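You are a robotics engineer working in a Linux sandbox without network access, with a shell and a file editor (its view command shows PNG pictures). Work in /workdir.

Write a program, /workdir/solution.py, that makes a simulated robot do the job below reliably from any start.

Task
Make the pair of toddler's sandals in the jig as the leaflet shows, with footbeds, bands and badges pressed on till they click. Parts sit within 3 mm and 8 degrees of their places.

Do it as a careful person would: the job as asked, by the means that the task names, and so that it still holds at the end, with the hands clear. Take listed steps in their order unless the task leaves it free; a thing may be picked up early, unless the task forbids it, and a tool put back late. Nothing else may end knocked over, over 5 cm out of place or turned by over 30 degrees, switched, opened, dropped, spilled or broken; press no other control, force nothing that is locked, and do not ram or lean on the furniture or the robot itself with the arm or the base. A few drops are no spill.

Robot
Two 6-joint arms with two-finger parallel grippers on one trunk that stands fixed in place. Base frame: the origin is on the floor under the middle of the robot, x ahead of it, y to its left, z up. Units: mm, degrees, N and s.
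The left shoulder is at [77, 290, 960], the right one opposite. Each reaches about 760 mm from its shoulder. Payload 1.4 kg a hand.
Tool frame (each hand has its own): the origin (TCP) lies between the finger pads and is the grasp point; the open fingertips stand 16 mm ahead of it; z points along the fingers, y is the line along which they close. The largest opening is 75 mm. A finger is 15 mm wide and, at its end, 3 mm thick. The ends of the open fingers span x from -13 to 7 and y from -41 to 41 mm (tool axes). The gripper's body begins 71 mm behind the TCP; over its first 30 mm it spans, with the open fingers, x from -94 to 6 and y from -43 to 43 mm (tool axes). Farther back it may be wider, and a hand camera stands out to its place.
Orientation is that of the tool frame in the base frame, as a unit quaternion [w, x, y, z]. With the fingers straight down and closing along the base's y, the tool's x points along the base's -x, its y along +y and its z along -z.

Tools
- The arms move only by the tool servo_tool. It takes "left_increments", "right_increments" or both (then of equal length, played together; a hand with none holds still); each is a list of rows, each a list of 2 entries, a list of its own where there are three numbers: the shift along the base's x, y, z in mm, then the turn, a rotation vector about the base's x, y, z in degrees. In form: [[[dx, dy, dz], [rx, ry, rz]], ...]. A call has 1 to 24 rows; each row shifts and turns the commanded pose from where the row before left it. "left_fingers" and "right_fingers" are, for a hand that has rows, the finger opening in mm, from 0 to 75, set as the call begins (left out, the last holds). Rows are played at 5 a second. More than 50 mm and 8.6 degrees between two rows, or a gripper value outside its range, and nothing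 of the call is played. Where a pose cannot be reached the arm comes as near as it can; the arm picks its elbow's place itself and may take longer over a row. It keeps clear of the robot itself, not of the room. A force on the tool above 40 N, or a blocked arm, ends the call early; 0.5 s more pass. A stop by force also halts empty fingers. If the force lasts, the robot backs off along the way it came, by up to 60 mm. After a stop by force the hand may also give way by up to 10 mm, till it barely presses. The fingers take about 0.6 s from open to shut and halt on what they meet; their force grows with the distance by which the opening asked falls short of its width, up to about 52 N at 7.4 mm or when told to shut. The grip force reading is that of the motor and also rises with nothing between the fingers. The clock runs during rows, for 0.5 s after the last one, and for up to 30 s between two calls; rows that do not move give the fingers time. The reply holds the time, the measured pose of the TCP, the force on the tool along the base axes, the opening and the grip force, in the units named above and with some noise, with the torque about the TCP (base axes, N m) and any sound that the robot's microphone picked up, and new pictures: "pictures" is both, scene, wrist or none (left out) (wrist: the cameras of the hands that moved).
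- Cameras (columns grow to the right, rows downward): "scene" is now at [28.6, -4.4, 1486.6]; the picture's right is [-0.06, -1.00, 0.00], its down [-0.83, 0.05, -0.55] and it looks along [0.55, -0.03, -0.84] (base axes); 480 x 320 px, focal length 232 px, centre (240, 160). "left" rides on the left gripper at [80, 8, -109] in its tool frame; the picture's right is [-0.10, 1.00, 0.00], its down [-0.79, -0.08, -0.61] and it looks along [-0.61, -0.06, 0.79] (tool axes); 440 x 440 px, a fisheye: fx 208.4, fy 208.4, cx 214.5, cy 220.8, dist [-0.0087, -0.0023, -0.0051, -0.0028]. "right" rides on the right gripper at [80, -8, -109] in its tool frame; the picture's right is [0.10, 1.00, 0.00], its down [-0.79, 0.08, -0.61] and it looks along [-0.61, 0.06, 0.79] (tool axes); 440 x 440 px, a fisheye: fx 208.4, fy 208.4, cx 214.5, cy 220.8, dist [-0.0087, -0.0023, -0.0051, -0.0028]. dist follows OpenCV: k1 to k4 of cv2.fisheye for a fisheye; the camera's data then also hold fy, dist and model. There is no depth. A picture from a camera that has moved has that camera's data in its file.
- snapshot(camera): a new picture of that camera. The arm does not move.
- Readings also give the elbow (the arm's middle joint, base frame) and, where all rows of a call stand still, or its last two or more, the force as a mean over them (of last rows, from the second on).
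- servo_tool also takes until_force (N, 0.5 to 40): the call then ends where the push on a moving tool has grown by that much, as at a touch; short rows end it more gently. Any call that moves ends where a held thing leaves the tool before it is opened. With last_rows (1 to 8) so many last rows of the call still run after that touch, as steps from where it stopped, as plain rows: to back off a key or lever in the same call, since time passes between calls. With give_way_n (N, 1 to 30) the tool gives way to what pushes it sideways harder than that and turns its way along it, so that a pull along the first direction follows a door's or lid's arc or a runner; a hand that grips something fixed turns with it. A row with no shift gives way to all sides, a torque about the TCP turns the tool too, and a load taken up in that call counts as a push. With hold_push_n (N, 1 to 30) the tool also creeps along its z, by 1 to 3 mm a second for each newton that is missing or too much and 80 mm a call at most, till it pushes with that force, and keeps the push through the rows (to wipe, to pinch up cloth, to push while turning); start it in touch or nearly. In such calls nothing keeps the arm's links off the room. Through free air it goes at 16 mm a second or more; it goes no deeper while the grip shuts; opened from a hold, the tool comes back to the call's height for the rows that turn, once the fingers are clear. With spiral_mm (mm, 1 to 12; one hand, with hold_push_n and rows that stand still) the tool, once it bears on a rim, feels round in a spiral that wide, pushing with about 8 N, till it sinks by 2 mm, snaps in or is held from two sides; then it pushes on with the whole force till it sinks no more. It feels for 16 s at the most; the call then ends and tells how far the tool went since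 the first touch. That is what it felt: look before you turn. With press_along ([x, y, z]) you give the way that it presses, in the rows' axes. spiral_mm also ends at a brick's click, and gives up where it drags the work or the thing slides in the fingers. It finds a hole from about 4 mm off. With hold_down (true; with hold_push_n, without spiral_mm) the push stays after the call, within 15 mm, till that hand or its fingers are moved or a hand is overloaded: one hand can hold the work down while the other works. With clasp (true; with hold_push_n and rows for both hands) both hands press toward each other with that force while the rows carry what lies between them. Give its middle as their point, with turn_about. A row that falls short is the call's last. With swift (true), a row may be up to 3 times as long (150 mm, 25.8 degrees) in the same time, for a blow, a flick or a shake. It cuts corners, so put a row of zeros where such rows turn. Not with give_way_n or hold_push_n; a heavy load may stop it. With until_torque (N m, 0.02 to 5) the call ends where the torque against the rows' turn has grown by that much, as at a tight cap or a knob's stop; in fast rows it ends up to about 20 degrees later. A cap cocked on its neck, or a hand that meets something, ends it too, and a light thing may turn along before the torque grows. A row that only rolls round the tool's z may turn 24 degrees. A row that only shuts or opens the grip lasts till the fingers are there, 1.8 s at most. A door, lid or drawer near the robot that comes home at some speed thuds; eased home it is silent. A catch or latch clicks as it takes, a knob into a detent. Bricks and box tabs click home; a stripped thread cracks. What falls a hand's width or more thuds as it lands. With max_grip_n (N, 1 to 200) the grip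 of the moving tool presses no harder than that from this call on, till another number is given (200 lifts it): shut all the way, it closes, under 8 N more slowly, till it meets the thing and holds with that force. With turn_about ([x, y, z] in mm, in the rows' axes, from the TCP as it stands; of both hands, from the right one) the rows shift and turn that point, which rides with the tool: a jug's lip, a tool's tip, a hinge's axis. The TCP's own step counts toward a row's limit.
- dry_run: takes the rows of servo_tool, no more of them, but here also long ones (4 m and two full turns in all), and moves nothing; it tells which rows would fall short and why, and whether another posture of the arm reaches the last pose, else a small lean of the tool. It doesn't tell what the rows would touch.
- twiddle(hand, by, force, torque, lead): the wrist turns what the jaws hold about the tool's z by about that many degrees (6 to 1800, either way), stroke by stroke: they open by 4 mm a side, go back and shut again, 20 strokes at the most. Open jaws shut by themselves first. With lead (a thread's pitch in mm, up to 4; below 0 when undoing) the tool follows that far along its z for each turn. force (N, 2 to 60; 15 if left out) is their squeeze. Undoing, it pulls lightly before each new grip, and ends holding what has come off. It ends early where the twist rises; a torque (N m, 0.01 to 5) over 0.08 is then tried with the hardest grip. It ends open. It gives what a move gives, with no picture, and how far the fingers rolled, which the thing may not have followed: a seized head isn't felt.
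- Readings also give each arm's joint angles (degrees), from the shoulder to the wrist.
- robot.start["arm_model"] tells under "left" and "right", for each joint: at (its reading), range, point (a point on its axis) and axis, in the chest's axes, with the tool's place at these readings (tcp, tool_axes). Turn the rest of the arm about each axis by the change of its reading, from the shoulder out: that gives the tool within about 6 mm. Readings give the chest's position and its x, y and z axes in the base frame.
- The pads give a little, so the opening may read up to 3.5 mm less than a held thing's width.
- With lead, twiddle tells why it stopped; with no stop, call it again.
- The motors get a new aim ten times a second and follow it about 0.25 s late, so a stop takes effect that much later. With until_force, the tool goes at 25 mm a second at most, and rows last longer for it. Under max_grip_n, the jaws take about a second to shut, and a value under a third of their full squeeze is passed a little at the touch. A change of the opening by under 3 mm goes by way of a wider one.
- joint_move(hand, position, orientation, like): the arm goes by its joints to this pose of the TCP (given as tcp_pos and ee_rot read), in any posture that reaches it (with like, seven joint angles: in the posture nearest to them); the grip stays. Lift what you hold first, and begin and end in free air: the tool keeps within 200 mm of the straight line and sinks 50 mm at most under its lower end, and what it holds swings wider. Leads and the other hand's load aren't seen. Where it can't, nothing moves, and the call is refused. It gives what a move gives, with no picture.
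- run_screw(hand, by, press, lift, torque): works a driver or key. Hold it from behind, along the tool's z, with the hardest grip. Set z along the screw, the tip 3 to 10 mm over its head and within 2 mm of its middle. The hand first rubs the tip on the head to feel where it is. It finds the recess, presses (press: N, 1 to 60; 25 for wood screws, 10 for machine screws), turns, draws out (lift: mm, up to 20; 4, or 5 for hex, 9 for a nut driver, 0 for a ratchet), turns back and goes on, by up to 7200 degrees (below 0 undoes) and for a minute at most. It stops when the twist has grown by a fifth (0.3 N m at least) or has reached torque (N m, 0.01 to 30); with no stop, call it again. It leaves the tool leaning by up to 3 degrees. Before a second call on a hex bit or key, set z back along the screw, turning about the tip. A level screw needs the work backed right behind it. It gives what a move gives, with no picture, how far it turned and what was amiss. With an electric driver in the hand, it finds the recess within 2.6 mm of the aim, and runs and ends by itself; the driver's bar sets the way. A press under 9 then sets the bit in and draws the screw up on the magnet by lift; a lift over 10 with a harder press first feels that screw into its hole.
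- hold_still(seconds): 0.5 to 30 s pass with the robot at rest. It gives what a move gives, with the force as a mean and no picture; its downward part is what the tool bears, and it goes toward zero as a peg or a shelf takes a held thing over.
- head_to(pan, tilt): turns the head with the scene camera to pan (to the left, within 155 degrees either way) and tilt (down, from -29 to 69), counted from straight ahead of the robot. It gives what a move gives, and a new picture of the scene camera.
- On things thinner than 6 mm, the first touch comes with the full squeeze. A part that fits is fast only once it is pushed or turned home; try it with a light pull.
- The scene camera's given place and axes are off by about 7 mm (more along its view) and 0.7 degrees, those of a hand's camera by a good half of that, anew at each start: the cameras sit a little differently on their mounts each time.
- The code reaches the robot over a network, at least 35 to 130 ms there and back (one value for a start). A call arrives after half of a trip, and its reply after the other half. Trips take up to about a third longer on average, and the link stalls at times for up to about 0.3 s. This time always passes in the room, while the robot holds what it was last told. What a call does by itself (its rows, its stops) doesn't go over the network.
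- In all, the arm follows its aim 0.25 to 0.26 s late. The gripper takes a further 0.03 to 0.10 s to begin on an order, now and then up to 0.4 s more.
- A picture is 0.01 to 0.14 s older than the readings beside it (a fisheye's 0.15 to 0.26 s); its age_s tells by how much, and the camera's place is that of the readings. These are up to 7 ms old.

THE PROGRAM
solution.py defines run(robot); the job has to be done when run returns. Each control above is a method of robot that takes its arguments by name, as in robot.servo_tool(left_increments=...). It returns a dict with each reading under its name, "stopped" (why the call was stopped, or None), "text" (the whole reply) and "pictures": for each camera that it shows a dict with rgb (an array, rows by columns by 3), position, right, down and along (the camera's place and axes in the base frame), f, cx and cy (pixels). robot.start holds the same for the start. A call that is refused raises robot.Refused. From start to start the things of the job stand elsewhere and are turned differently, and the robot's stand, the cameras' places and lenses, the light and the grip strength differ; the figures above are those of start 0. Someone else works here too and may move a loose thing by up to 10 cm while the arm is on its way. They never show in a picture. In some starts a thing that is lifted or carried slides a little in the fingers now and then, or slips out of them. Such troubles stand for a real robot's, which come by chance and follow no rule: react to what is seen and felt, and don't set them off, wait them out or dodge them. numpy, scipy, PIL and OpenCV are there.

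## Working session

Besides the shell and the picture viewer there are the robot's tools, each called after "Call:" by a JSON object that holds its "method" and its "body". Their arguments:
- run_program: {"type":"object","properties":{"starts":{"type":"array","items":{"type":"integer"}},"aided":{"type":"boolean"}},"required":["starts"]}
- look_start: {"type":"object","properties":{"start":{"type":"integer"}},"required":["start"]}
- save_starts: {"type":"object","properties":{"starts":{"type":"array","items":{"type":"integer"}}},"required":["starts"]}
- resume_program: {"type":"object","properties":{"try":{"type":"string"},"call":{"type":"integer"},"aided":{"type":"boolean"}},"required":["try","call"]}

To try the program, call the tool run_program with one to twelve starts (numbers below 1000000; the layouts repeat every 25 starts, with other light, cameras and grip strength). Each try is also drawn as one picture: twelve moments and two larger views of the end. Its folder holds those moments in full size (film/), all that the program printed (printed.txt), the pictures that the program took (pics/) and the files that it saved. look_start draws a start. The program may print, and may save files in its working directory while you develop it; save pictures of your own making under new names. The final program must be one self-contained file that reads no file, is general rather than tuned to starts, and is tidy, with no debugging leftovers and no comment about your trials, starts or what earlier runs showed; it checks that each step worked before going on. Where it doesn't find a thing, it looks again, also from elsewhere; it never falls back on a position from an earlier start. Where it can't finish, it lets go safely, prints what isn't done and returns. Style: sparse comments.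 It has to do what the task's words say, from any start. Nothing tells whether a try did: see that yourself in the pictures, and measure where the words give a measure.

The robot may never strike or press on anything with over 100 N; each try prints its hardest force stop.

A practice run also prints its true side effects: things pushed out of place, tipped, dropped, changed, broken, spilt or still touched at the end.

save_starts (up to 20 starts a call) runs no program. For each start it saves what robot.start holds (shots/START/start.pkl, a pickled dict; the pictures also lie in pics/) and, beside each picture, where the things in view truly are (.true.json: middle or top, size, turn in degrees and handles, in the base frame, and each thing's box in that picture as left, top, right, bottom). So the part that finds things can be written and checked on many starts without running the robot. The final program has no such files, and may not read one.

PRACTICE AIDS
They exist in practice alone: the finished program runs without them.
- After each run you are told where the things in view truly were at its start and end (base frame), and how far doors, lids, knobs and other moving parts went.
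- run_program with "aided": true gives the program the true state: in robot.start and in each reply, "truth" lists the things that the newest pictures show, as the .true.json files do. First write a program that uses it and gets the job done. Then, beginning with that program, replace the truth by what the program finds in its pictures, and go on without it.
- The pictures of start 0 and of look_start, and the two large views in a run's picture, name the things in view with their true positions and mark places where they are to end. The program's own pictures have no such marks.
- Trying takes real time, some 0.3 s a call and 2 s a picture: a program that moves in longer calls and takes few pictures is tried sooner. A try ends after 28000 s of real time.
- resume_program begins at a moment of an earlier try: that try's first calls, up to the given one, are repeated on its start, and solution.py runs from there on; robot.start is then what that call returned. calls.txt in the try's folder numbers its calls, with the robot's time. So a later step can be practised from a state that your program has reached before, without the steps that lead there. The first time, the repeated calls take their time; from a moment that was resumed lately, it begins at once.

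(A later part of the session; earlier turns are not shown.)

Call:
{"method": "run_program", "body": {"starts": [25,50,28,29,31,37,40,42,45,46,47,48], "aided": true}}

```text
start 25: the program ran to its end; ended at 50 s after 20 calls; force stops 0; side effects: none; picture: runs/022_start25/film.png
truly, at the start (base frame, mm): left sandal sole middle [569.0, 181.0, 752.0], turned 168.0 degrees; heel cushion middle [512.0, 305.0, 748.0], turned 174.0 degrees; squeaker middle [522.0, 436.0, 748.0], turned 86.0 degrees; light module middle [494.0, 354.0, 748.0], turned 108.0 degrees; right sandal sole middle [646.0, -227.0, 752.0], turned -88.0 degrees; heel cushion middle [618.0, -489.0, 748.0], turned 21.0 degrees; squeaker middle [480.0, -554.0, 748.0], turned -153.0 degrees; light module middle [494.0, -264.0, 748.0], turned -105.0 degrees; left sandal footbed middle [772.0, 322.0, 747.0], turned 175.0 degrees; orange low sandal band middle [415.0, 266.0, 763.0], turned -148.0 degrees; teal high sandal band middle [404.0, 137.0, 769.0], turned 52.0 degrees; yellow star badge middle [415.0, -81.0, 759.0], turned -90.0 degrees; right sandal footbed middle [639.0, -360.0, 747.0], turned -117.0 degrees; teal low sandal band middle [476.0, -439.0, 763.0], turned 18.0 degrees; orange high sandal band middle [405.0, -235.0, 769.0], turned 75.0 degrees; purple flower badge middle [415.0, -20.0, 759.0], turned -90.0 degrees
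truly, at the end (base frame, mm): left sandal sole middle [569.0, 181.0, 752.0], turned 168.0 degrees; heel cushion middle [512.0, 305.0, 748.0], turned 174.0 degrees; light module middle [494.0, 354.0, 748.0], turned 108.0 degrees; right sandal sole middle [646.0, -227.0, 752.0], turned -88.0 degrees; heel cushion middle [618.0, -489.0, 748.0], turned 21.0 degrees; squeaker middle [480.0, -554.0, 748.0], turned -153.0 degrees; light module middle [494.0, -264.0, 748.0], turned -105.0 degrees; left sandal footbed middle [772.0, 322.0, 747.0], turned 175.0 degrees; orange low sandal band middle [415.0, 266.0, 763.0], turned -148.0 degrees; yellow star badge middle [415.0, -81.0, 759.0], turned -90.0 degrees; right sandal footbed middle [639.0, -360.0, 747.0], turned -117.0 degrees; teal low sandal band middle [476.0, -439.0, 763.0], turned 18.0 degrees; orange high sandal band middle [405.0, -235.0, 769.0], turned 75.0 degrees; purple flower badge middle [415.0, -20.0, 759.0], turned -90.0 degrees; sealer handle middle [430.0, -600.0, 751.0], turned -90.0 degrees; leaflet middle [856.0, -77.0, 873.0], turned -87.0 degrees

start 50: the program ran to its end; ended at 197 s after 100 calls; force stops 0; side effects: none; picture: runs/022_start50/film.png
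truly, at the start (base frame, mm): left sandal sole middle [569.0, 181.0, 752.0], turned 168.0 degrees; heel cushion middle [512.0, 305.0, 748.0], turned 174.0 degrees; squeaker middle [522.0, 436.0, 748.0], turned 86.0 degrees; light module middle [494.0, 354.0, 748.0], turned 108.0 degrees; right sandal sole middle [646.0, -227.0, 752.0], turned -88.0 degrees; heel cushion middle [618.0, -489.0, 748.0], turned 21.0 degrees; squeaker middle [480.0, -554.0, 748.0], turned -153.0 degrees; light module middle [494.0, -264.0, 748.0], turned -105.0 degrees; left sandal footbed middle [772.0, 322.0, 747.0], turned 175.0 degrees; orange low sandal band middle [415.0, 266.0, 763.0], turned -148.0 degrees; teal high sandal band middle [404.0, 137.0, 769.0], turned 52.0 degrees; yellow star badge middle [415.0, -81.0, 759.0], turned -90.0 degrees; right sandal footbed middle [639.0, -360.0, 747.0], turned -117.0 degrees; teal low sandal band middle [476.0, -439.0, 763.0], turned 18.0 degrees; orange high sandal band middle [405.0, -235.0, 769.0], turned 75.0 degrees; purple flower badge middle [415.0, -20.0, 759.0], turned -90.0 degrees
truly, at the end (base frame, mm): left sandal sole middle [533.0, 183.0, 752.0], turned -174.0 degrees; heel cushion middle [512.0, 305.0, 748.0], turned 174.0 degrees; squeaker middle [522.0, 436.0, 748.0], turned 86.0 degrees; light module middle [466.0, 354.0, 748.0], turned 104.0 degrees; right sandal sole middle [646.0, -227.0, 752.0], turned -88.0 degrees; heel cushion middle [618.0, -489.0, 748.0], turned 21.0 degrees; light module middle [494.0, -264.0, 748.0], turned -105.0 degrees; left sandal footbed middle [709.0, 322.0, 747.0], turned 176.0 degrees; orange low sandal band middle [413.0, 266.0, 763.0], turned -150.0 degrees; teal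 high sandal band middle [404.0, 137.0, 769.0], turned 52.0 degrees; yellow star badge middle [415.0, -81.0, 759.0], turned -90.0 degrees; right sandal footbed middle [592.0, -357.0, 747.0], turned -116.0 degrees; teal low sandal band middle [476.0, -439.0, 763.0], turned 18.0 degrees; orange high sandal band middle [405.0, -235.0, 769.0], turned 75.0 degrees; sealer handle middle [430.0, -600.0, 751.0], turned -90.0 degrees; timer module middle [427.0, -700.0, 757.0], turned -90.0 degrees

start 28: the program ran to its end; ended at 698 s after 402 calls; force stops 0; side effects: none; picture: runs/022_start28/film.png
truly, at the start (base frame, mm): left sandal sole middle [493.0, 107.0, 752.0], turned 91.0 degrees; heel cushion middle [654.0, 280.0, 748.0], turned 176.0 degrees; squeaker middle [509.0, 358.0, 748.0], turned -180.0 degrees; light module middle [373.0, 282.0, 748.0], turned -67.0 degrees; right sandal sole middle [500.0, -294.0, 752.0], turned -83.0 degrees; heel cushion middle [283.0, -420.0, 748.0], turned 2.0 degrees; squeaker middle [356.0, -370.0, 748.0], turned -104.0 degrees; light module middle [350.0, -444.0, 748.0], turned -102.0 degrees; left sandal footbed middle [509.0, 225.0, 747.0], turned -96.0 degrees; orange low sandal band middle [295.0, 234.0, 763.0], turned -46.0 degrees; teal high sandal band middle [295.0, 368.0, 769.0], turned -20.0 degrees; yellow star badge middle [265.0, -131.0, 759.0], turned -90.0 degrees; right sandal footbed middle [522.0, -439.0, 747.0], turned -117.0 degrees; teal low sandal band middle [327.0, -285.0, 763.0], turned 139.0 degrees; orange high sandal band middle [238.0, -225.0, 769.0], turned -72.0 degrees; purple flower badge middle [265.0, -70.0, 759.0], turned -90.0 degrees
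truly, at the end (base frame, mm): left sandal sole middle [442.0, -38.0, 764.0], turned -90.0 degrees; right sandal sole middle [442.0, -162.0, 764.0], turned -90.0 degrees; left sandal footbed middle [442.0, -38.0, 777.0], turned -90.0 degrees; orange low sandal band middle [476.0, -38.0, 796.0], turned -90.0 degrees; teal high sandal band middle [432.0, -38.0, 802.0], turned -90.0 degrees; right sandal footbed middle [442.0, -162.0, 777.0], turned -90.0 degrees; teal low sandal band middle [477.0, -162.0, 796.0], turned 90.0 degrees; orange high sandal band middle [433.0, -162.0, 802.0], turned -90.0 degrees; purple flower badge middle [433.0, -162.0, 832.0], turned -91.0 degrees; sealer handle middle [280.0, -650.0, 751.0], turned -90.0 degrees; timer module middle [277.0, -750.0, 757.0], turned -90.0 degrees; clamp strip middle [440.0, -627.0, 753.0], turned 0.0 degrees; clamp strip middle [440.0, -675.0, 753.0], turned 0.0 degrees; glass cloth cover middle [440.0, -745.0, 749.0], turned 0.0 degrees

start 29: the program ran to its end; ended at 58 s after 21 calls; force stops 0; side effects: none; picture: runs/022_start29/film.png
truly, at the start (base frame, mm): left sandal sole middle [496.0, 248.0, 752.0], turned -89.0 degrees; heel cushion middle [488.0, 502.0, 748.0], turned 16.0 degrees; squeaker middle [438.0, 518.0, 748.0], turned -66.0 degrees; light module middle [604.0, 354.0, 748.0], turned 117.0 degrees; right sandal sole middle [421.0, -128.0, 752.0], turned -95.0 degrees; heel cushion middle [585.0, -405.0, 748.0], turned -98.0 degrees; squeaker middle [624.0, -341.0, 748.0], turned -93.0 degrees; light module middle [339.0, -208.0, 748.0], turned 179.0 degrees; left sandal footbed middle [484.0, 373.0, 747.0], turned -92.0 degrees; orange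 low sandal band middle [338.0, 287.0, 763.0], turned 158.0 degrees; teal high sandal band middle [305.0, 419.0, 769.0], turned -136.0 degrees; yellow star badge middle [315.0, 19.0, 759.0], turned -90.0 degrees; right sandal footbed middle [508.0, -241.0, 747.0], turned -93.0 degrees; teal low sandal band middle [329.0, -349.0, 763.0], turned 6.0 degrees; orange high sandal band middle [509.0, -409.0, 769.0], turned -47.0 degrees; purple flower badge middle [315.0, 80.0, 759.0], turned -90.0 degrees
truly, at the end (base frame, mm): left sandal sole middle [496.0, 248.0, 752.0], turned -89.0 degrees; light module middle [604.0, 354.0, 748.0], turned 117.0 degrees; right sandal sole middle [484.0, -131.0, 752.0], turned -94.0 degrees; heel cushion middle [585.0, -405.0, 748.0], turned -98.0 degrees; squeaker middle [624.0, -341.0, 748.0], turned -93.0 degrees; light module middle [339.0, -208.0, 748.0], turned 179.0 degrees; left sandal footbed middle [484.0, 373.0, 747.0], turned -92.0 degrees; orange low sandal band middle [338.0, 287.0, 763.0], turned 158.0 degrees; teal high sandal band middle [305.0, 419.0, 769.0], turned -136.0 degrees; yellow star badge middle [315.0, 19.0, 759.0], turned -90.0 degrees; right sandal footbed middle [508.0, -241.0, 747.0], turned -93.0 degrees; teal low sandal band middle [329.0, -349.0, 763.0], turned 6.0 degrees; orange high sandal band middle [509.0, -409.0, 769.0], turned -47.0 degrees; purple flower badge middle [315.0, 80.0, 759.0], turned -90.0 degrees; sealer handle middle [330.0, -500.0, 751.0], turned -90.0 degrees; timer module middle [327.0, -600.0, 757.0], turned -90.0 degrees

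start 31: the program ran to its end; ended at 788 s after 429 calls; force stops 0; side effects: none; picture: runs/022_start31/film.png
truly, at the start (base frame, mm): left sandal sole middle [559.0, 166.0, 752.0], turned -81.0 degrees; heel cushion middle [476.0, 296.0, 748.0], turned 12.0 degrees; squeaker middle [420.0, 361.0, 748.0], turned 44.0 degrees; light module middle [342.0, 392.0, 748.0], turned 52.0 degrees; right sandal sole middle [534.0, -437.0, 752.0], turned 78.0 degrees; heel cushion middle [613.0, -265.0, 748.0], turned -127.0 degrees; squeaker middle [493.0, -520.0, 748.0], turned 170.0 degrees; light module middle [380.0, -322.0, 748.0], turned 100.0 degrees; left sandal footbed middle [640.0, 301.0, 747.0], turned -77.0 degrees; orange low sandal band middle [345.0, 126.0, 763.0], turned 147.0 degrees; teal high sandal band middle [367.0, 205.0, 769.0], turned 53.0 degrees; yellow star badge middle [315.0, -81.0, 759.0], turned -90.0 degrees; right sandal footbed middle [495.0, -267.0, 747.0], turned -147.0 degrees; teal low sandal band middle [297.0, -407.0, 763.0], turned 100.0 degrees; orange high sandal band middle [307.0, -296.0, 769.0], turned 39.0 degrees; purple flower badge middle [315.0, -20.0, 759.0], turned -90.0 degrees
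truly, at the end (base frame, mm): left sandal sole middle [492.0, 12.0, 764.0], turned -90.0 degrees; right sandal sole middle [491.0, -111.0, 764.0], turned -90.0 degrees; left sandal footbed middle [492.0, 12.0, 777.0], turned -91.0 degrees; orange low sandal band middle [526.0, 12.0, 796.0], turned 89.0 degrees; teal high sandal band middle [482.0, 12.0, 802.0], turned 90.0 degrees; yellow star badge middle [482.0, 11.0, 832.0], turned -91.0 degrees; right sandal footbed middle [491.0, -111.0, 777.0], turned -90.0 degrees; teal low sandal band middle [526.0, -111.0, 796.0], turned 90.0 degrees; orange high sandal band middle [482.0, -111.0, 802.0], turned 89.0 degrees; purple flower badge middle [482.0, -111.0, 832.0], turned -89.0 degrees; sealer handle middle [330.0, -600.0, 751.0], turned -90.0 degrees; timer module middle [327.0, -700.0, 757.0], turned -90.0 degrees; clamp strip middle [490.0, -577.0, 753.0], turned 0.0 degrees; clamp strip middle [490.0, -625.0, 753.0], turned 0.0 degrees; glass cloth cover middle [490.0, -695.0, 749.0], turned 0.0 degrees

start 37: the program ran to its end; ended at 803 s after 453 calls; force stops 0; side effects: none; picture: runs/022_start37/film.png
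truly, at the start (base frame, mm): left sandal sole middle [515.0, 138.0, 752.0], turned -92.0 degrees; heel cushion middle [646.0, 335.0, 748.0], turned 46.0 degrees; squeaker middle [317.0, 369.0, 748.0], turned 131.0 degrees; light module middle [654.0, 282.0, 748.0], turned -42.0 degrees; right sandal sole middle [468.0, -253.0, 752.0], turned 86.0 degrees; heel cushion middle [588.0, -478.0, 748.0], turned 38.0 degrees; squeaker middle [562.0, -433.0, 748.0], turned -156.0 degrees; light module middle [606.0, -283.0, 748.0], turned 29.0 degrees; left sandal footbed middle [464.0, 284.0, 747.0], turned -95.0 degrees; orange low sandal band middle [300.0, 248.0, 763.0], turned -128.0 degrees; teal high sandal band middle [536.0, 384.0, 769.0], turned 108.0 degrees; yellow star badge middle [315.0, -81.0, 759.0], turned -90.0 degrees; right sandal footbed middle [511.0, -353.0, 747.0], turned -90.0 degrees; teal low sandal band middle [314.0, -200.0, 763.0], turned 48.0 degrees; orange high sandal band middle [307.0, -357.0, 769.0], turned -35.0 degrees; purple flower badge middle [315.0, -20.0, 759.0], turned -90.0 degrees
truly, at the end (base frame, mm): left sandal sole middle [491.0, 11.0, 764.0], turned -90.0 degrees; right sandal sole middle [491.0, -111.0, 764.0], turned -90.0 degrees; left sandal footbed middle [491.0, 11.0, 777.0], turned -90.0 degrees; orange low sandal band middle [525.0, 11.0, 796.0], turned -90.0 degrees; teal high sandal band middle [481.0, 11.0, 802.0], turned 90.0 degrees; yellow star badge middle [315.0, -81.0, 759.0], turned -90.0 degrees; right sandal footbed middle [491.0, -111.0, 777.0], turned -90.0 degrees; teal low sandal band middle [526.0, -112.0, 796.0], turned 90.0 degrees; orange high sandal band middle [306.0, -357.0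, 769.0], turned -36.0 degrees; purple flower badge middle [315.0, -20.0, 759.0], turned -90.0 degrees; sealer handle middle [330.0, -600.0, 751.0], turned -90.0 degrees; timer module middle [327.0, -700.0, 757.0], turned -90.0 degrees; clamp strip middle [490.0, -577.0, 753.0], turned 0.0 degrees; clamp strip middle [490.0, -625.0, 753.0], turned 0.0 degrees; glass cloth cover middle [490.0, -695.0, 749.0], turned 0.0 degrees

start 40: the program ran to its end; ended at 774 s after 429 calls; force stops 0; side effects: none; picture: runs/022_start40/film.png
truly, at the start (base frame, mm): left sandal sole middle [362.0, 263.0, 752.0], turned -175.0 degrees; heel cushion middle [516.0, 386.0, 748.0], turned 33.0 degrees; squeaker middle [646.0, 102.0, 748.0], turned -52.0 degrees; light module middle [536.0, 183.0, 748.0], turned -16.0 degrees; right sandal sole middle [444.0, -251.0, 752.0], turned -86.0 degrees; heel cushion middle [408.0, -473.0, 748.0], turned -129.0 degrees; squeaker middle [323.0, -178.0, 748.0], turned -162.0 degrees; light module middle [588.0, -244.0, 748.0], turned -117.0 degrees; left sandal footbed middle [523.0, 265.0, 747.0], turned -91.0 degrees; orange low sandal band middle [458.0, 100.0, 763.0], turned -37.0 degrees; teal high sandal band middle [273.0, 137.0, 769.0], turned -70.0 degrees; yellow star badge middle [315.0, -81.0, 759.0], turned -90.0 degrees; right sandal footbed middle [511.0, -353.0, 747.0], turned -90.0 degrees; teal low sandal band middle [302.0, -351.0, 763.0], turned 76.0 degrees; orange high sandal band middle [584.0, -455.0, 769.0], turned 18.0 degrees; purple flower badge middle [315.0, -20.0, 759.0], turned -90.0 degrees
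truly, at the end (base frame, mm): left sandal sole middle [492.0, 12.0, 764.0], turned -90.0 degrees; right sandal sole middle [491.0, -112.0, 764.0], turned -90.0 degrees; left sandal footbed middle [492.0, 12.0, 777.0], turned -90.0 degrees; orange low sandal band middle [526.0, 12.0, 796.0], turned -90.0 degrees; teal high sandal band middle [482.0, 12.0, 802.0], turned -90.0 degrees; yellow star badge middle [482.0, 11.0, 832.0], turned -91.0 degrees; right sandal footbed middle [491.0, -112.0, 777.0], turned -90.0 degrees; teal low sandal band middle [526.0, -112.0, 796.0], turned 90.0 degrees; orange high sandal band middle [482.0, -112.0, 802.0], turned 91.0 degrees; purple flower badge middle [482.0, -112.0, 832.0], turned -89.0 degrees; sealer handle middle [330.0, -600.0, 751.0], turned -90.0 degrees; timer module middle [327.0, -700.0, 757.0], turned -90.0 degrees; clamp strip middle [490.0, -577.0, 753.0], turned 0.0 degrees; clamp strip middle [490.0, -625.0, 753.0], turned 0.0 degrees; glass cloth cover middle [490.0, -695.0, 749.0], turned 0.0 degrees

start 42: the program ran to its end; ended at 816 s after 441 calls; force stops 0; side effects: none; picture: runs/022_start42/film.png
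truly, at the start (base frame, mm): left sandal sole middle [459.0, 198.0, 752.0], turned 94.0 degrees; heel cushion middle [311.0, 355.0, 748.0], turned -1.0 degrees; squeaker middle [308.0, 450.0, 748.0], turned 80.0 degrees; light module middle [583.0, 452.0, 748.0], turned 88.0 degrees; right sandal sole middle [465.0, -201.0, 752.0], turned 83.0 degrees; heel cushion middle [469.0, -444.0, 748.0], turned 145.0 degrees; squeaker middle [307.0, -364.0, 748.0], turned 129.0 degrees; light module middle [602.0, -328.0, 748.0], turned 70.0 degrees; left sandal footbed middle [512.0, 324.0, 747.0], turned -105.0 degrees; orange low sandal band middle [288.0, 130.0, 763.0], turned -118.0 degrees; teal high sandal band middle [247.0, 263.0, 769.0], turned -84.0 degrees; yellow star badge middle [265.0, -31.0, 759.0], turned -90.0 degrees; right sandal footbed middle [450.0, -311.0, 747.0], turned -92.0 degrees; teal low sandal band middle [366.0, -457.0, 763.0], turned -96.0 degrees; orange high sandal band middle [657.0, -417.0, 769.0], turned 55.0 degrees; purple flower badge middle [265.0, 30.0, 759.0], turned -90.0 degrees
truly, at the end (base frame, mm): left sandal sole middle [442.0, 62.0, 764.0], turned -90.0 degrees; right sandal sole middle [441.0, -61.0, 764.0], turned -90.0 degrees; left sandal footbed middle [442.0, 62.0, 777.0], turned -89.0 degrees; orange low sandal band middle [477.0, 62.0, 796.0], turned -90.0 degrees; teal high sandal band middle [433.0, 62.0, 802.0], turned -89.0 degrees; yellow star badge middle [433.0, 61.0, 832.0], turned -91.0 degrees; right sandal footbed middle [441.0, -61.0, 777.0], turned -90.0 degrees; teal low sandal band middle [476.0, -61.0, 796.0], turned -90.0 degrees; orange high sandal band middle [432.0, -62.0, 802.0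], turned 90.0 degrees; purple flower badge middle [432.0, -62.0, 832.0], turned -89.0 degrees; sealer handle middle [280.0, -550.0, 751.0], turned -90.0 degrees; timer module middle [277.0, -650.0, 757.0], turned -90.0 degrees; clamp strip middle [440.0, -527.0, 753.0], turned 0.0 degrees; clamp strip middle [440.0, -575.0, 753.0], turned 0.0 degrees; glass cloth cover middle [440.0, -645.0, 749.0], turned 0.0 degrees

start 45: the program ran to its end; ended at 687 s after 369 calls; force stops 0; side effects: none; picture: runs/022_start45/film.png
truly, at the start (base frame, mm): left sandal sole middle [582.0, 485.0, 752.0], turned -74.0 degrees; heel cushion middle [513.0, 282.0, 748.0], turned -18.0 degrees; squeaker middle [374.0, 458.0, 748.0], turned 155.0 degrees; light module middle [302.0, 266.0, 748.0], turned -102.0 degrees; right sandal sole middle [555.0, -152.0, 752.0], turned -72.0 degrees; heel cushion middle [330.0, -195.0, 748.0], turned 117.0 degrees; squeaker middle [284.0, -329.0, 748.0], turned -23.0 degrees; light module middle [418.0, -276.0, 748.0], turned 126.0 degrees; left sandal footbed middle [503.0, 361.0, 747.0], turned -90.0 degrees; orange low sandal band middle [294.0, 350.0, 763.0], turned 24.0 degrees; teal high sandal band middle [386.0, 203.0, 769.0], turned -115.0 degrees; yellow star badge middle [315.0, 19.0, 759.0], turned -90.0 degrees; right sandal footbed middle [601.0, -322.0, 747.0], turned 108.0 degrees; teal low sandal band middle [428.0, -382.0, 763.0], turned -100.0 degrees; orange high sandal band middle [281.0, 167.0, 769.0], turned -61.0 degrees; purple flower badge middle [315.0, 80.0, 759.0], turned -90.0 degrees
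truly, at the end (base frame, mm): left sandal sole middle [492.0, 112.0, 764.0], turned -90.0 degrees; right sandal sole middle [492.0, -13.0, 764.0], turned -90.0 degrees; left sandal footbed middle [492.0, 112.0, 777.0], turned -90.0 degrees; orange low sandal band middle [294.0, 350.0, 763.0], turned 24.0 degrees; teal high sandal band middle [386.0, 203.0, 769.0], turned -115.0 degrees; yellow star badge middle [315.0, 19.0, 759.0], turned -90.0 degrees; right sandal footbed middle [492.0, -13.0, 777.0], turned -90.0 degrees; teal low sandal band middle [428.0, -382.0, 763.0], turned -100.0 degrees; orange high sandal band middle [281.0, 167.0, 769.0], turned -61.0 degrees; purple flower badge middle [315.0, 80.0, 759.0], turned -90.0 degrees; sealer handle middle [330.0, -500.0, 751.0], turned -90.0 degrees; timer module middle [327.0, -600.0, 757.0], turned -90.0 degrees; clamp strip middle [490.0, -525.0, 753.0], turned 0.0 degrees; clamp strip middle [490.0, -477.0, 753.0], turned 0.0 degrees; glass cloth cover middle [490.0, -595.0, 749.0], turned 0.0 degrees; spare sealer arm middle [300.0, -862.0, 776.0], turned -90.0 degrees

start 46: the program ran to its end; ended at 438 s after 222 calls; force stops 0; side effects: none; picture: runs/022_start46/film.png
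truly, at the start (base frame, mm): left sandal sole middle [521.0, 233.0, 752.0], turned -92.0 degrees; heel cushion middle [585.0, 383.0, 748.0], turned -151.0 degrees; squeaker middle [590.0, 430.0, 748.0], turned 5.0 degrees; light module middle [358.0, 312.0, 748.0], turned 113.0 degrees; right sandal sole middle [514.0, -124.0, 752.0], turned 67.0 degrees; heel cushion middle [554.0, -436.0, 748.0], turned 78.0 degrees; squeaker middle [298.0, -87.0, 748.0], turned -119.0 degrees; light module middle [309.0, -241.0, 748.0], turned 54.0 degrees; left sandal footbed middle [474.0, 394.0, 747.0], turned -163.0 degrees; orange low sandal band middle [332.0, 143.0, 763.0], turned 66.0 degrees; teal high sandal band middle [313.0, 478.0, 769.0], turned 160.0 degrees; yellow star badge middle [315.0, 19.0, 759.0], turned -90.0 degrees; right sandal footbed middle [507.0, -280.0, 747.0], turned -88.0 degrees; teal low sandal band middle [346.0, -318.0, 763.0], turned 27.0 degrees; purple flower badge middle [315.0, 80.0, 759.0], turned -90.0 degrees
truly, at the end (base frame, mm): left sandal sole middle [492.0, 111.0, 764.0], turned -90.0 degrees; heel cushion middle [437.0, 110.0, 771.0], turned 164.0 degrees; squeaker middle [483.0, 111.0, 771.0], turned -24.0 degrees; light module middle [529.0, 111.0, 771.0], turned 91.0 degrees; right sandal sole middle [492.0, -13.0, 764.0], turned -90.0 degrees; heel cushion middle [631.0, -457.0, 748.0], turned 73.0 degrees; squeaker middle [482.0, -13.0, 771.0], turned -119.0 degrees; light module middle [529.0, -12.0, 771.0], turned 90.0 degrees; left sandal footbed middle [474.0, 394.0, 747.0], turned -163.0 degrees; orange low sandal band middle [332.0, 143.0, 763.0], turned 66.0 degrees; teal high sandal band middle [313.0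, 478.0, 769.0], turned 160.0 degrees; yellow star badge middle [315.0, 19.0, 759.0], turned -90.0 degrees; right sandal footbed middle [507.0, -280.0, 747.0], turned -88.0 degrees; teal low sandal band middle [346.0, -318.0, 763.0], turned 27.0 degrees; orange high sandal band middle [742.0, -185.0, 769.0], turned 55.0 degrees; purple flower badge middle [315.0, 80.0, 759.0], turned -90.0 degrees

start 47: the program ran to its end; ended at 895 s after 494 calls; force stops 0; side effects: none; picture: runs/022_start47/film.png
truly, at the start (base frame, mm): left sandal sole middle [577.0, 198.0, 752.0], turned -95.0 degrees; heel cushion middle [350.0, 295.0, 748.0], turned 94.0 degrees; squeaker middle [406.0, 232.0, 748.0], turned -168.0 degrees; light module middle [342.0, 468.0, 748.0], turned -89.0 degrees; right sandal sole middle [602.0, -206.0, 752.0], turned 53.0 degrees; heel cushion middle [428.0, -393.0, 748.0], turned 52.0 degrees; squeaker middle [386.0, -197.0, 748.0], turned -121.0 degrees; light module middle [345.0, -443.0, 748.0], turned 156.0 degrees; left sandal footbed middle [520.0, 353.0, 747.0], turned -89.0 degrees; orange low sandal band middle [352.0, 157.0, 763.0], turned 69.0 degrees; teal high sandal band middle [525.0, 478.0, 769.0], turned -24.0 degrees; yellow star badge middle [365.0, -31.0, 759.0], turned -90.0 degrees; right sandal footbed middle [693.0, -358.0, 747.0], turned -81.0 degrees; teal low sandal band middle [399.0, -288.0, 763.0], turned -5.0 degrees; orange high sandal band middle [575.0, -463.0, 769.0], turned 15.0 degrees; purple flower badge middle [365.0, 30.0, 759.0], turned -90.0 degrees
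truly, at the end (base frame, mm): left sandal sole middle [542.0, 61.0, 764.0], turned -90.0 degrees; right sandal sole middle [541.0, -61.0, 764.0], turned -90.0 degrees; left sandal footbed middle [542.0, 61.0, 777.0], turned -90.0 degrees; orange low sandal band middle [577.0, 61.0, 796.0], turned 90.0 degrees; teal high sandal band middle [533.0, 61.0, 802.0], turned -91.0 degrees; yellow star badge middle [533.0, 60.0, 832.0], turned -90.0 degrees; right sandal footbed middle [541.0, -61.0, 777.0], turned -90.0 degrees; teal low sandal band middle [576.0, -61.0, 796.0], turned -89.0 degrees; orange high sandal band middle [532.0, -61.0, 802.0], turned 91.0 degrees; sealer handle middle [380.0, -550.0, 751.0], turned -90.0 degrees; timer module middle [377.0, -650.0, 757.0], turned -90.0 degrees; clamp strip middle [540.0, -527.0, 753.0], turned 0.0 degrees

start 48: the program ran to its end; ended at 32 s after 13 calls; force stops 0; side effects: none; picture: runs/022_start48/film.png
truly, at the start (base frame, mm): left sandal sole middle [490.0, 135.0, 752.0], turned -95.0 degrees; heel cushion middle [565.0, 418.0, 748.0], turned -164.0 degrees; squeaker middle [358.0, 262.0, 748.0], turned 48.0 degrees; light module middle [436.0, 302.0, 748.0], turned 69.0 degrees; right sandal sole middle [506.0, -249.0, 752.0], turned -85.0 degrees; heel cushion middle [308.0, -319.0, 748.0], turned -45.0 degrees; squeaker middle [478.0, -433.0, 748.0], turned 151.0 degrees; light module middle [552.0, -476.0, 748.0], turned 124.0 degrees; left sandal footbed middle [573.0, 289.0, 747.0], turned 98.0 degrees; orange low sandal band middle [333.0, 121.0, 763.0], turned -30.0 degrees; teal high sandal band middle [291.0, 283.0, 769.0], turned 66.0 degrees; yellow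 star badge middle [315.0, -81.0, 759.0], turned -90.0 degrees; right sandal footbed middle [510.0, -363.0, 747.0], turned -88.0 degrees; teal low sandal band middle [333.0, -246.0, 763.0], turned -74.0 degrees; orange high sandal band middle [369.0, -405.0, 769.0], turned -138.0 degrees; purple flower badge middle [315.0, -20.0, 759.0], turned -90.0 degrees
truly, at the end (base frame, mm): left sandal sole middle [490.0, 135.0, 752.0], turned -95.0 degrees; heel cushion middle [565.0, 418.0, 748.0], turned -164.0 degrees; squeaker middle [358.0, 262.0, 748.0], turned 48.0 degrees; light module middle [436.0, 302.0, 748.0], turned 69.0 degrees; right sandal sole middle [506.0, -249.0, 752.0], turned -85.0 degrees; heel cushion middle [308.0, -319.0, 748.0], turned -45.0 degrees; squeaker middle [478.0, -433.0, 748.0], turned 151.0 degrees; light module middle [552.0, -476.0, 748.0], turned 124.0 degrees; left sandal footbed middle [573.0, 289.0, 747.0], turned 98.0 degrees; orange low sandal band middle [333.0, 121.0, 763.0], turned -30.0 degrees; teal high sandal band middle [291.0, 283.0, 769.0], turned 66.0 degrees; yellow star badge middle [315.0, -81.0, 759.0], turned -90.0 degrees; right sandal footbed middle [510.0, -363.0, 747.0], turned -88.0 degrees; teal low sandal band middle [333.0, -246.0, 763.0], turned -74.0 degrees; orange high sandal band middle [369.0, -405.0, 769.0], turned -138.0 degrees; purple flower badge middle [315.0, -20.0, 759.0], turned -90.0 degrees
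```

```bash
cd /workdir && ls && wc -l src/*.py && ls runs | tail -30
```

```text
__pycache__
ba.pkl
ba.py
build.py
calls.py
close.pkl
col.py
core.py
dbg.py
dev.py
ed.py
exp.py
fing.py
jig1.pkl
jig1.py
kin.py
lag.py
med_left.npy
med_right.npy
mont.py
pics
plantest.py
resume.txt
rob.py
runs
shots
show.py
sol_dev.py
solution.py
src
src_old1
start0
t1.py
t10.py
t11.py
t12.py
t13.py
t14.py
t15.py
t16.py
t17.py
t18.py
t19.py
t2.py
t20.py
t21.py
t3.py
t4.py
t5.py
t6.py
t7.py
t8.py
t9.py
tab.py
v
vis.py
  154 src/a_geom.py
  204 src/b_models.py
  301 src/c_vision.py
  233 src/d_arm.py
   76 src/e_parts.py
  294 src/f_bench.py
   95 src/g_plan.py
  328 src/h_work.py
 1685 total
006_start2
007_start2
008_start4
009_start4
010_start7
011_start4
012_start4
013_start4
014_start4
015_start4
016_start4
017_start4
018_start4
019_start4
020_start4
021_start0
021_start1
021_start3
022_start25
022_start28
022_start29
022_start31
022_start37
022_start40
022_start42
022_start45
022_start46
022_start47
022_start48
022_start50
```

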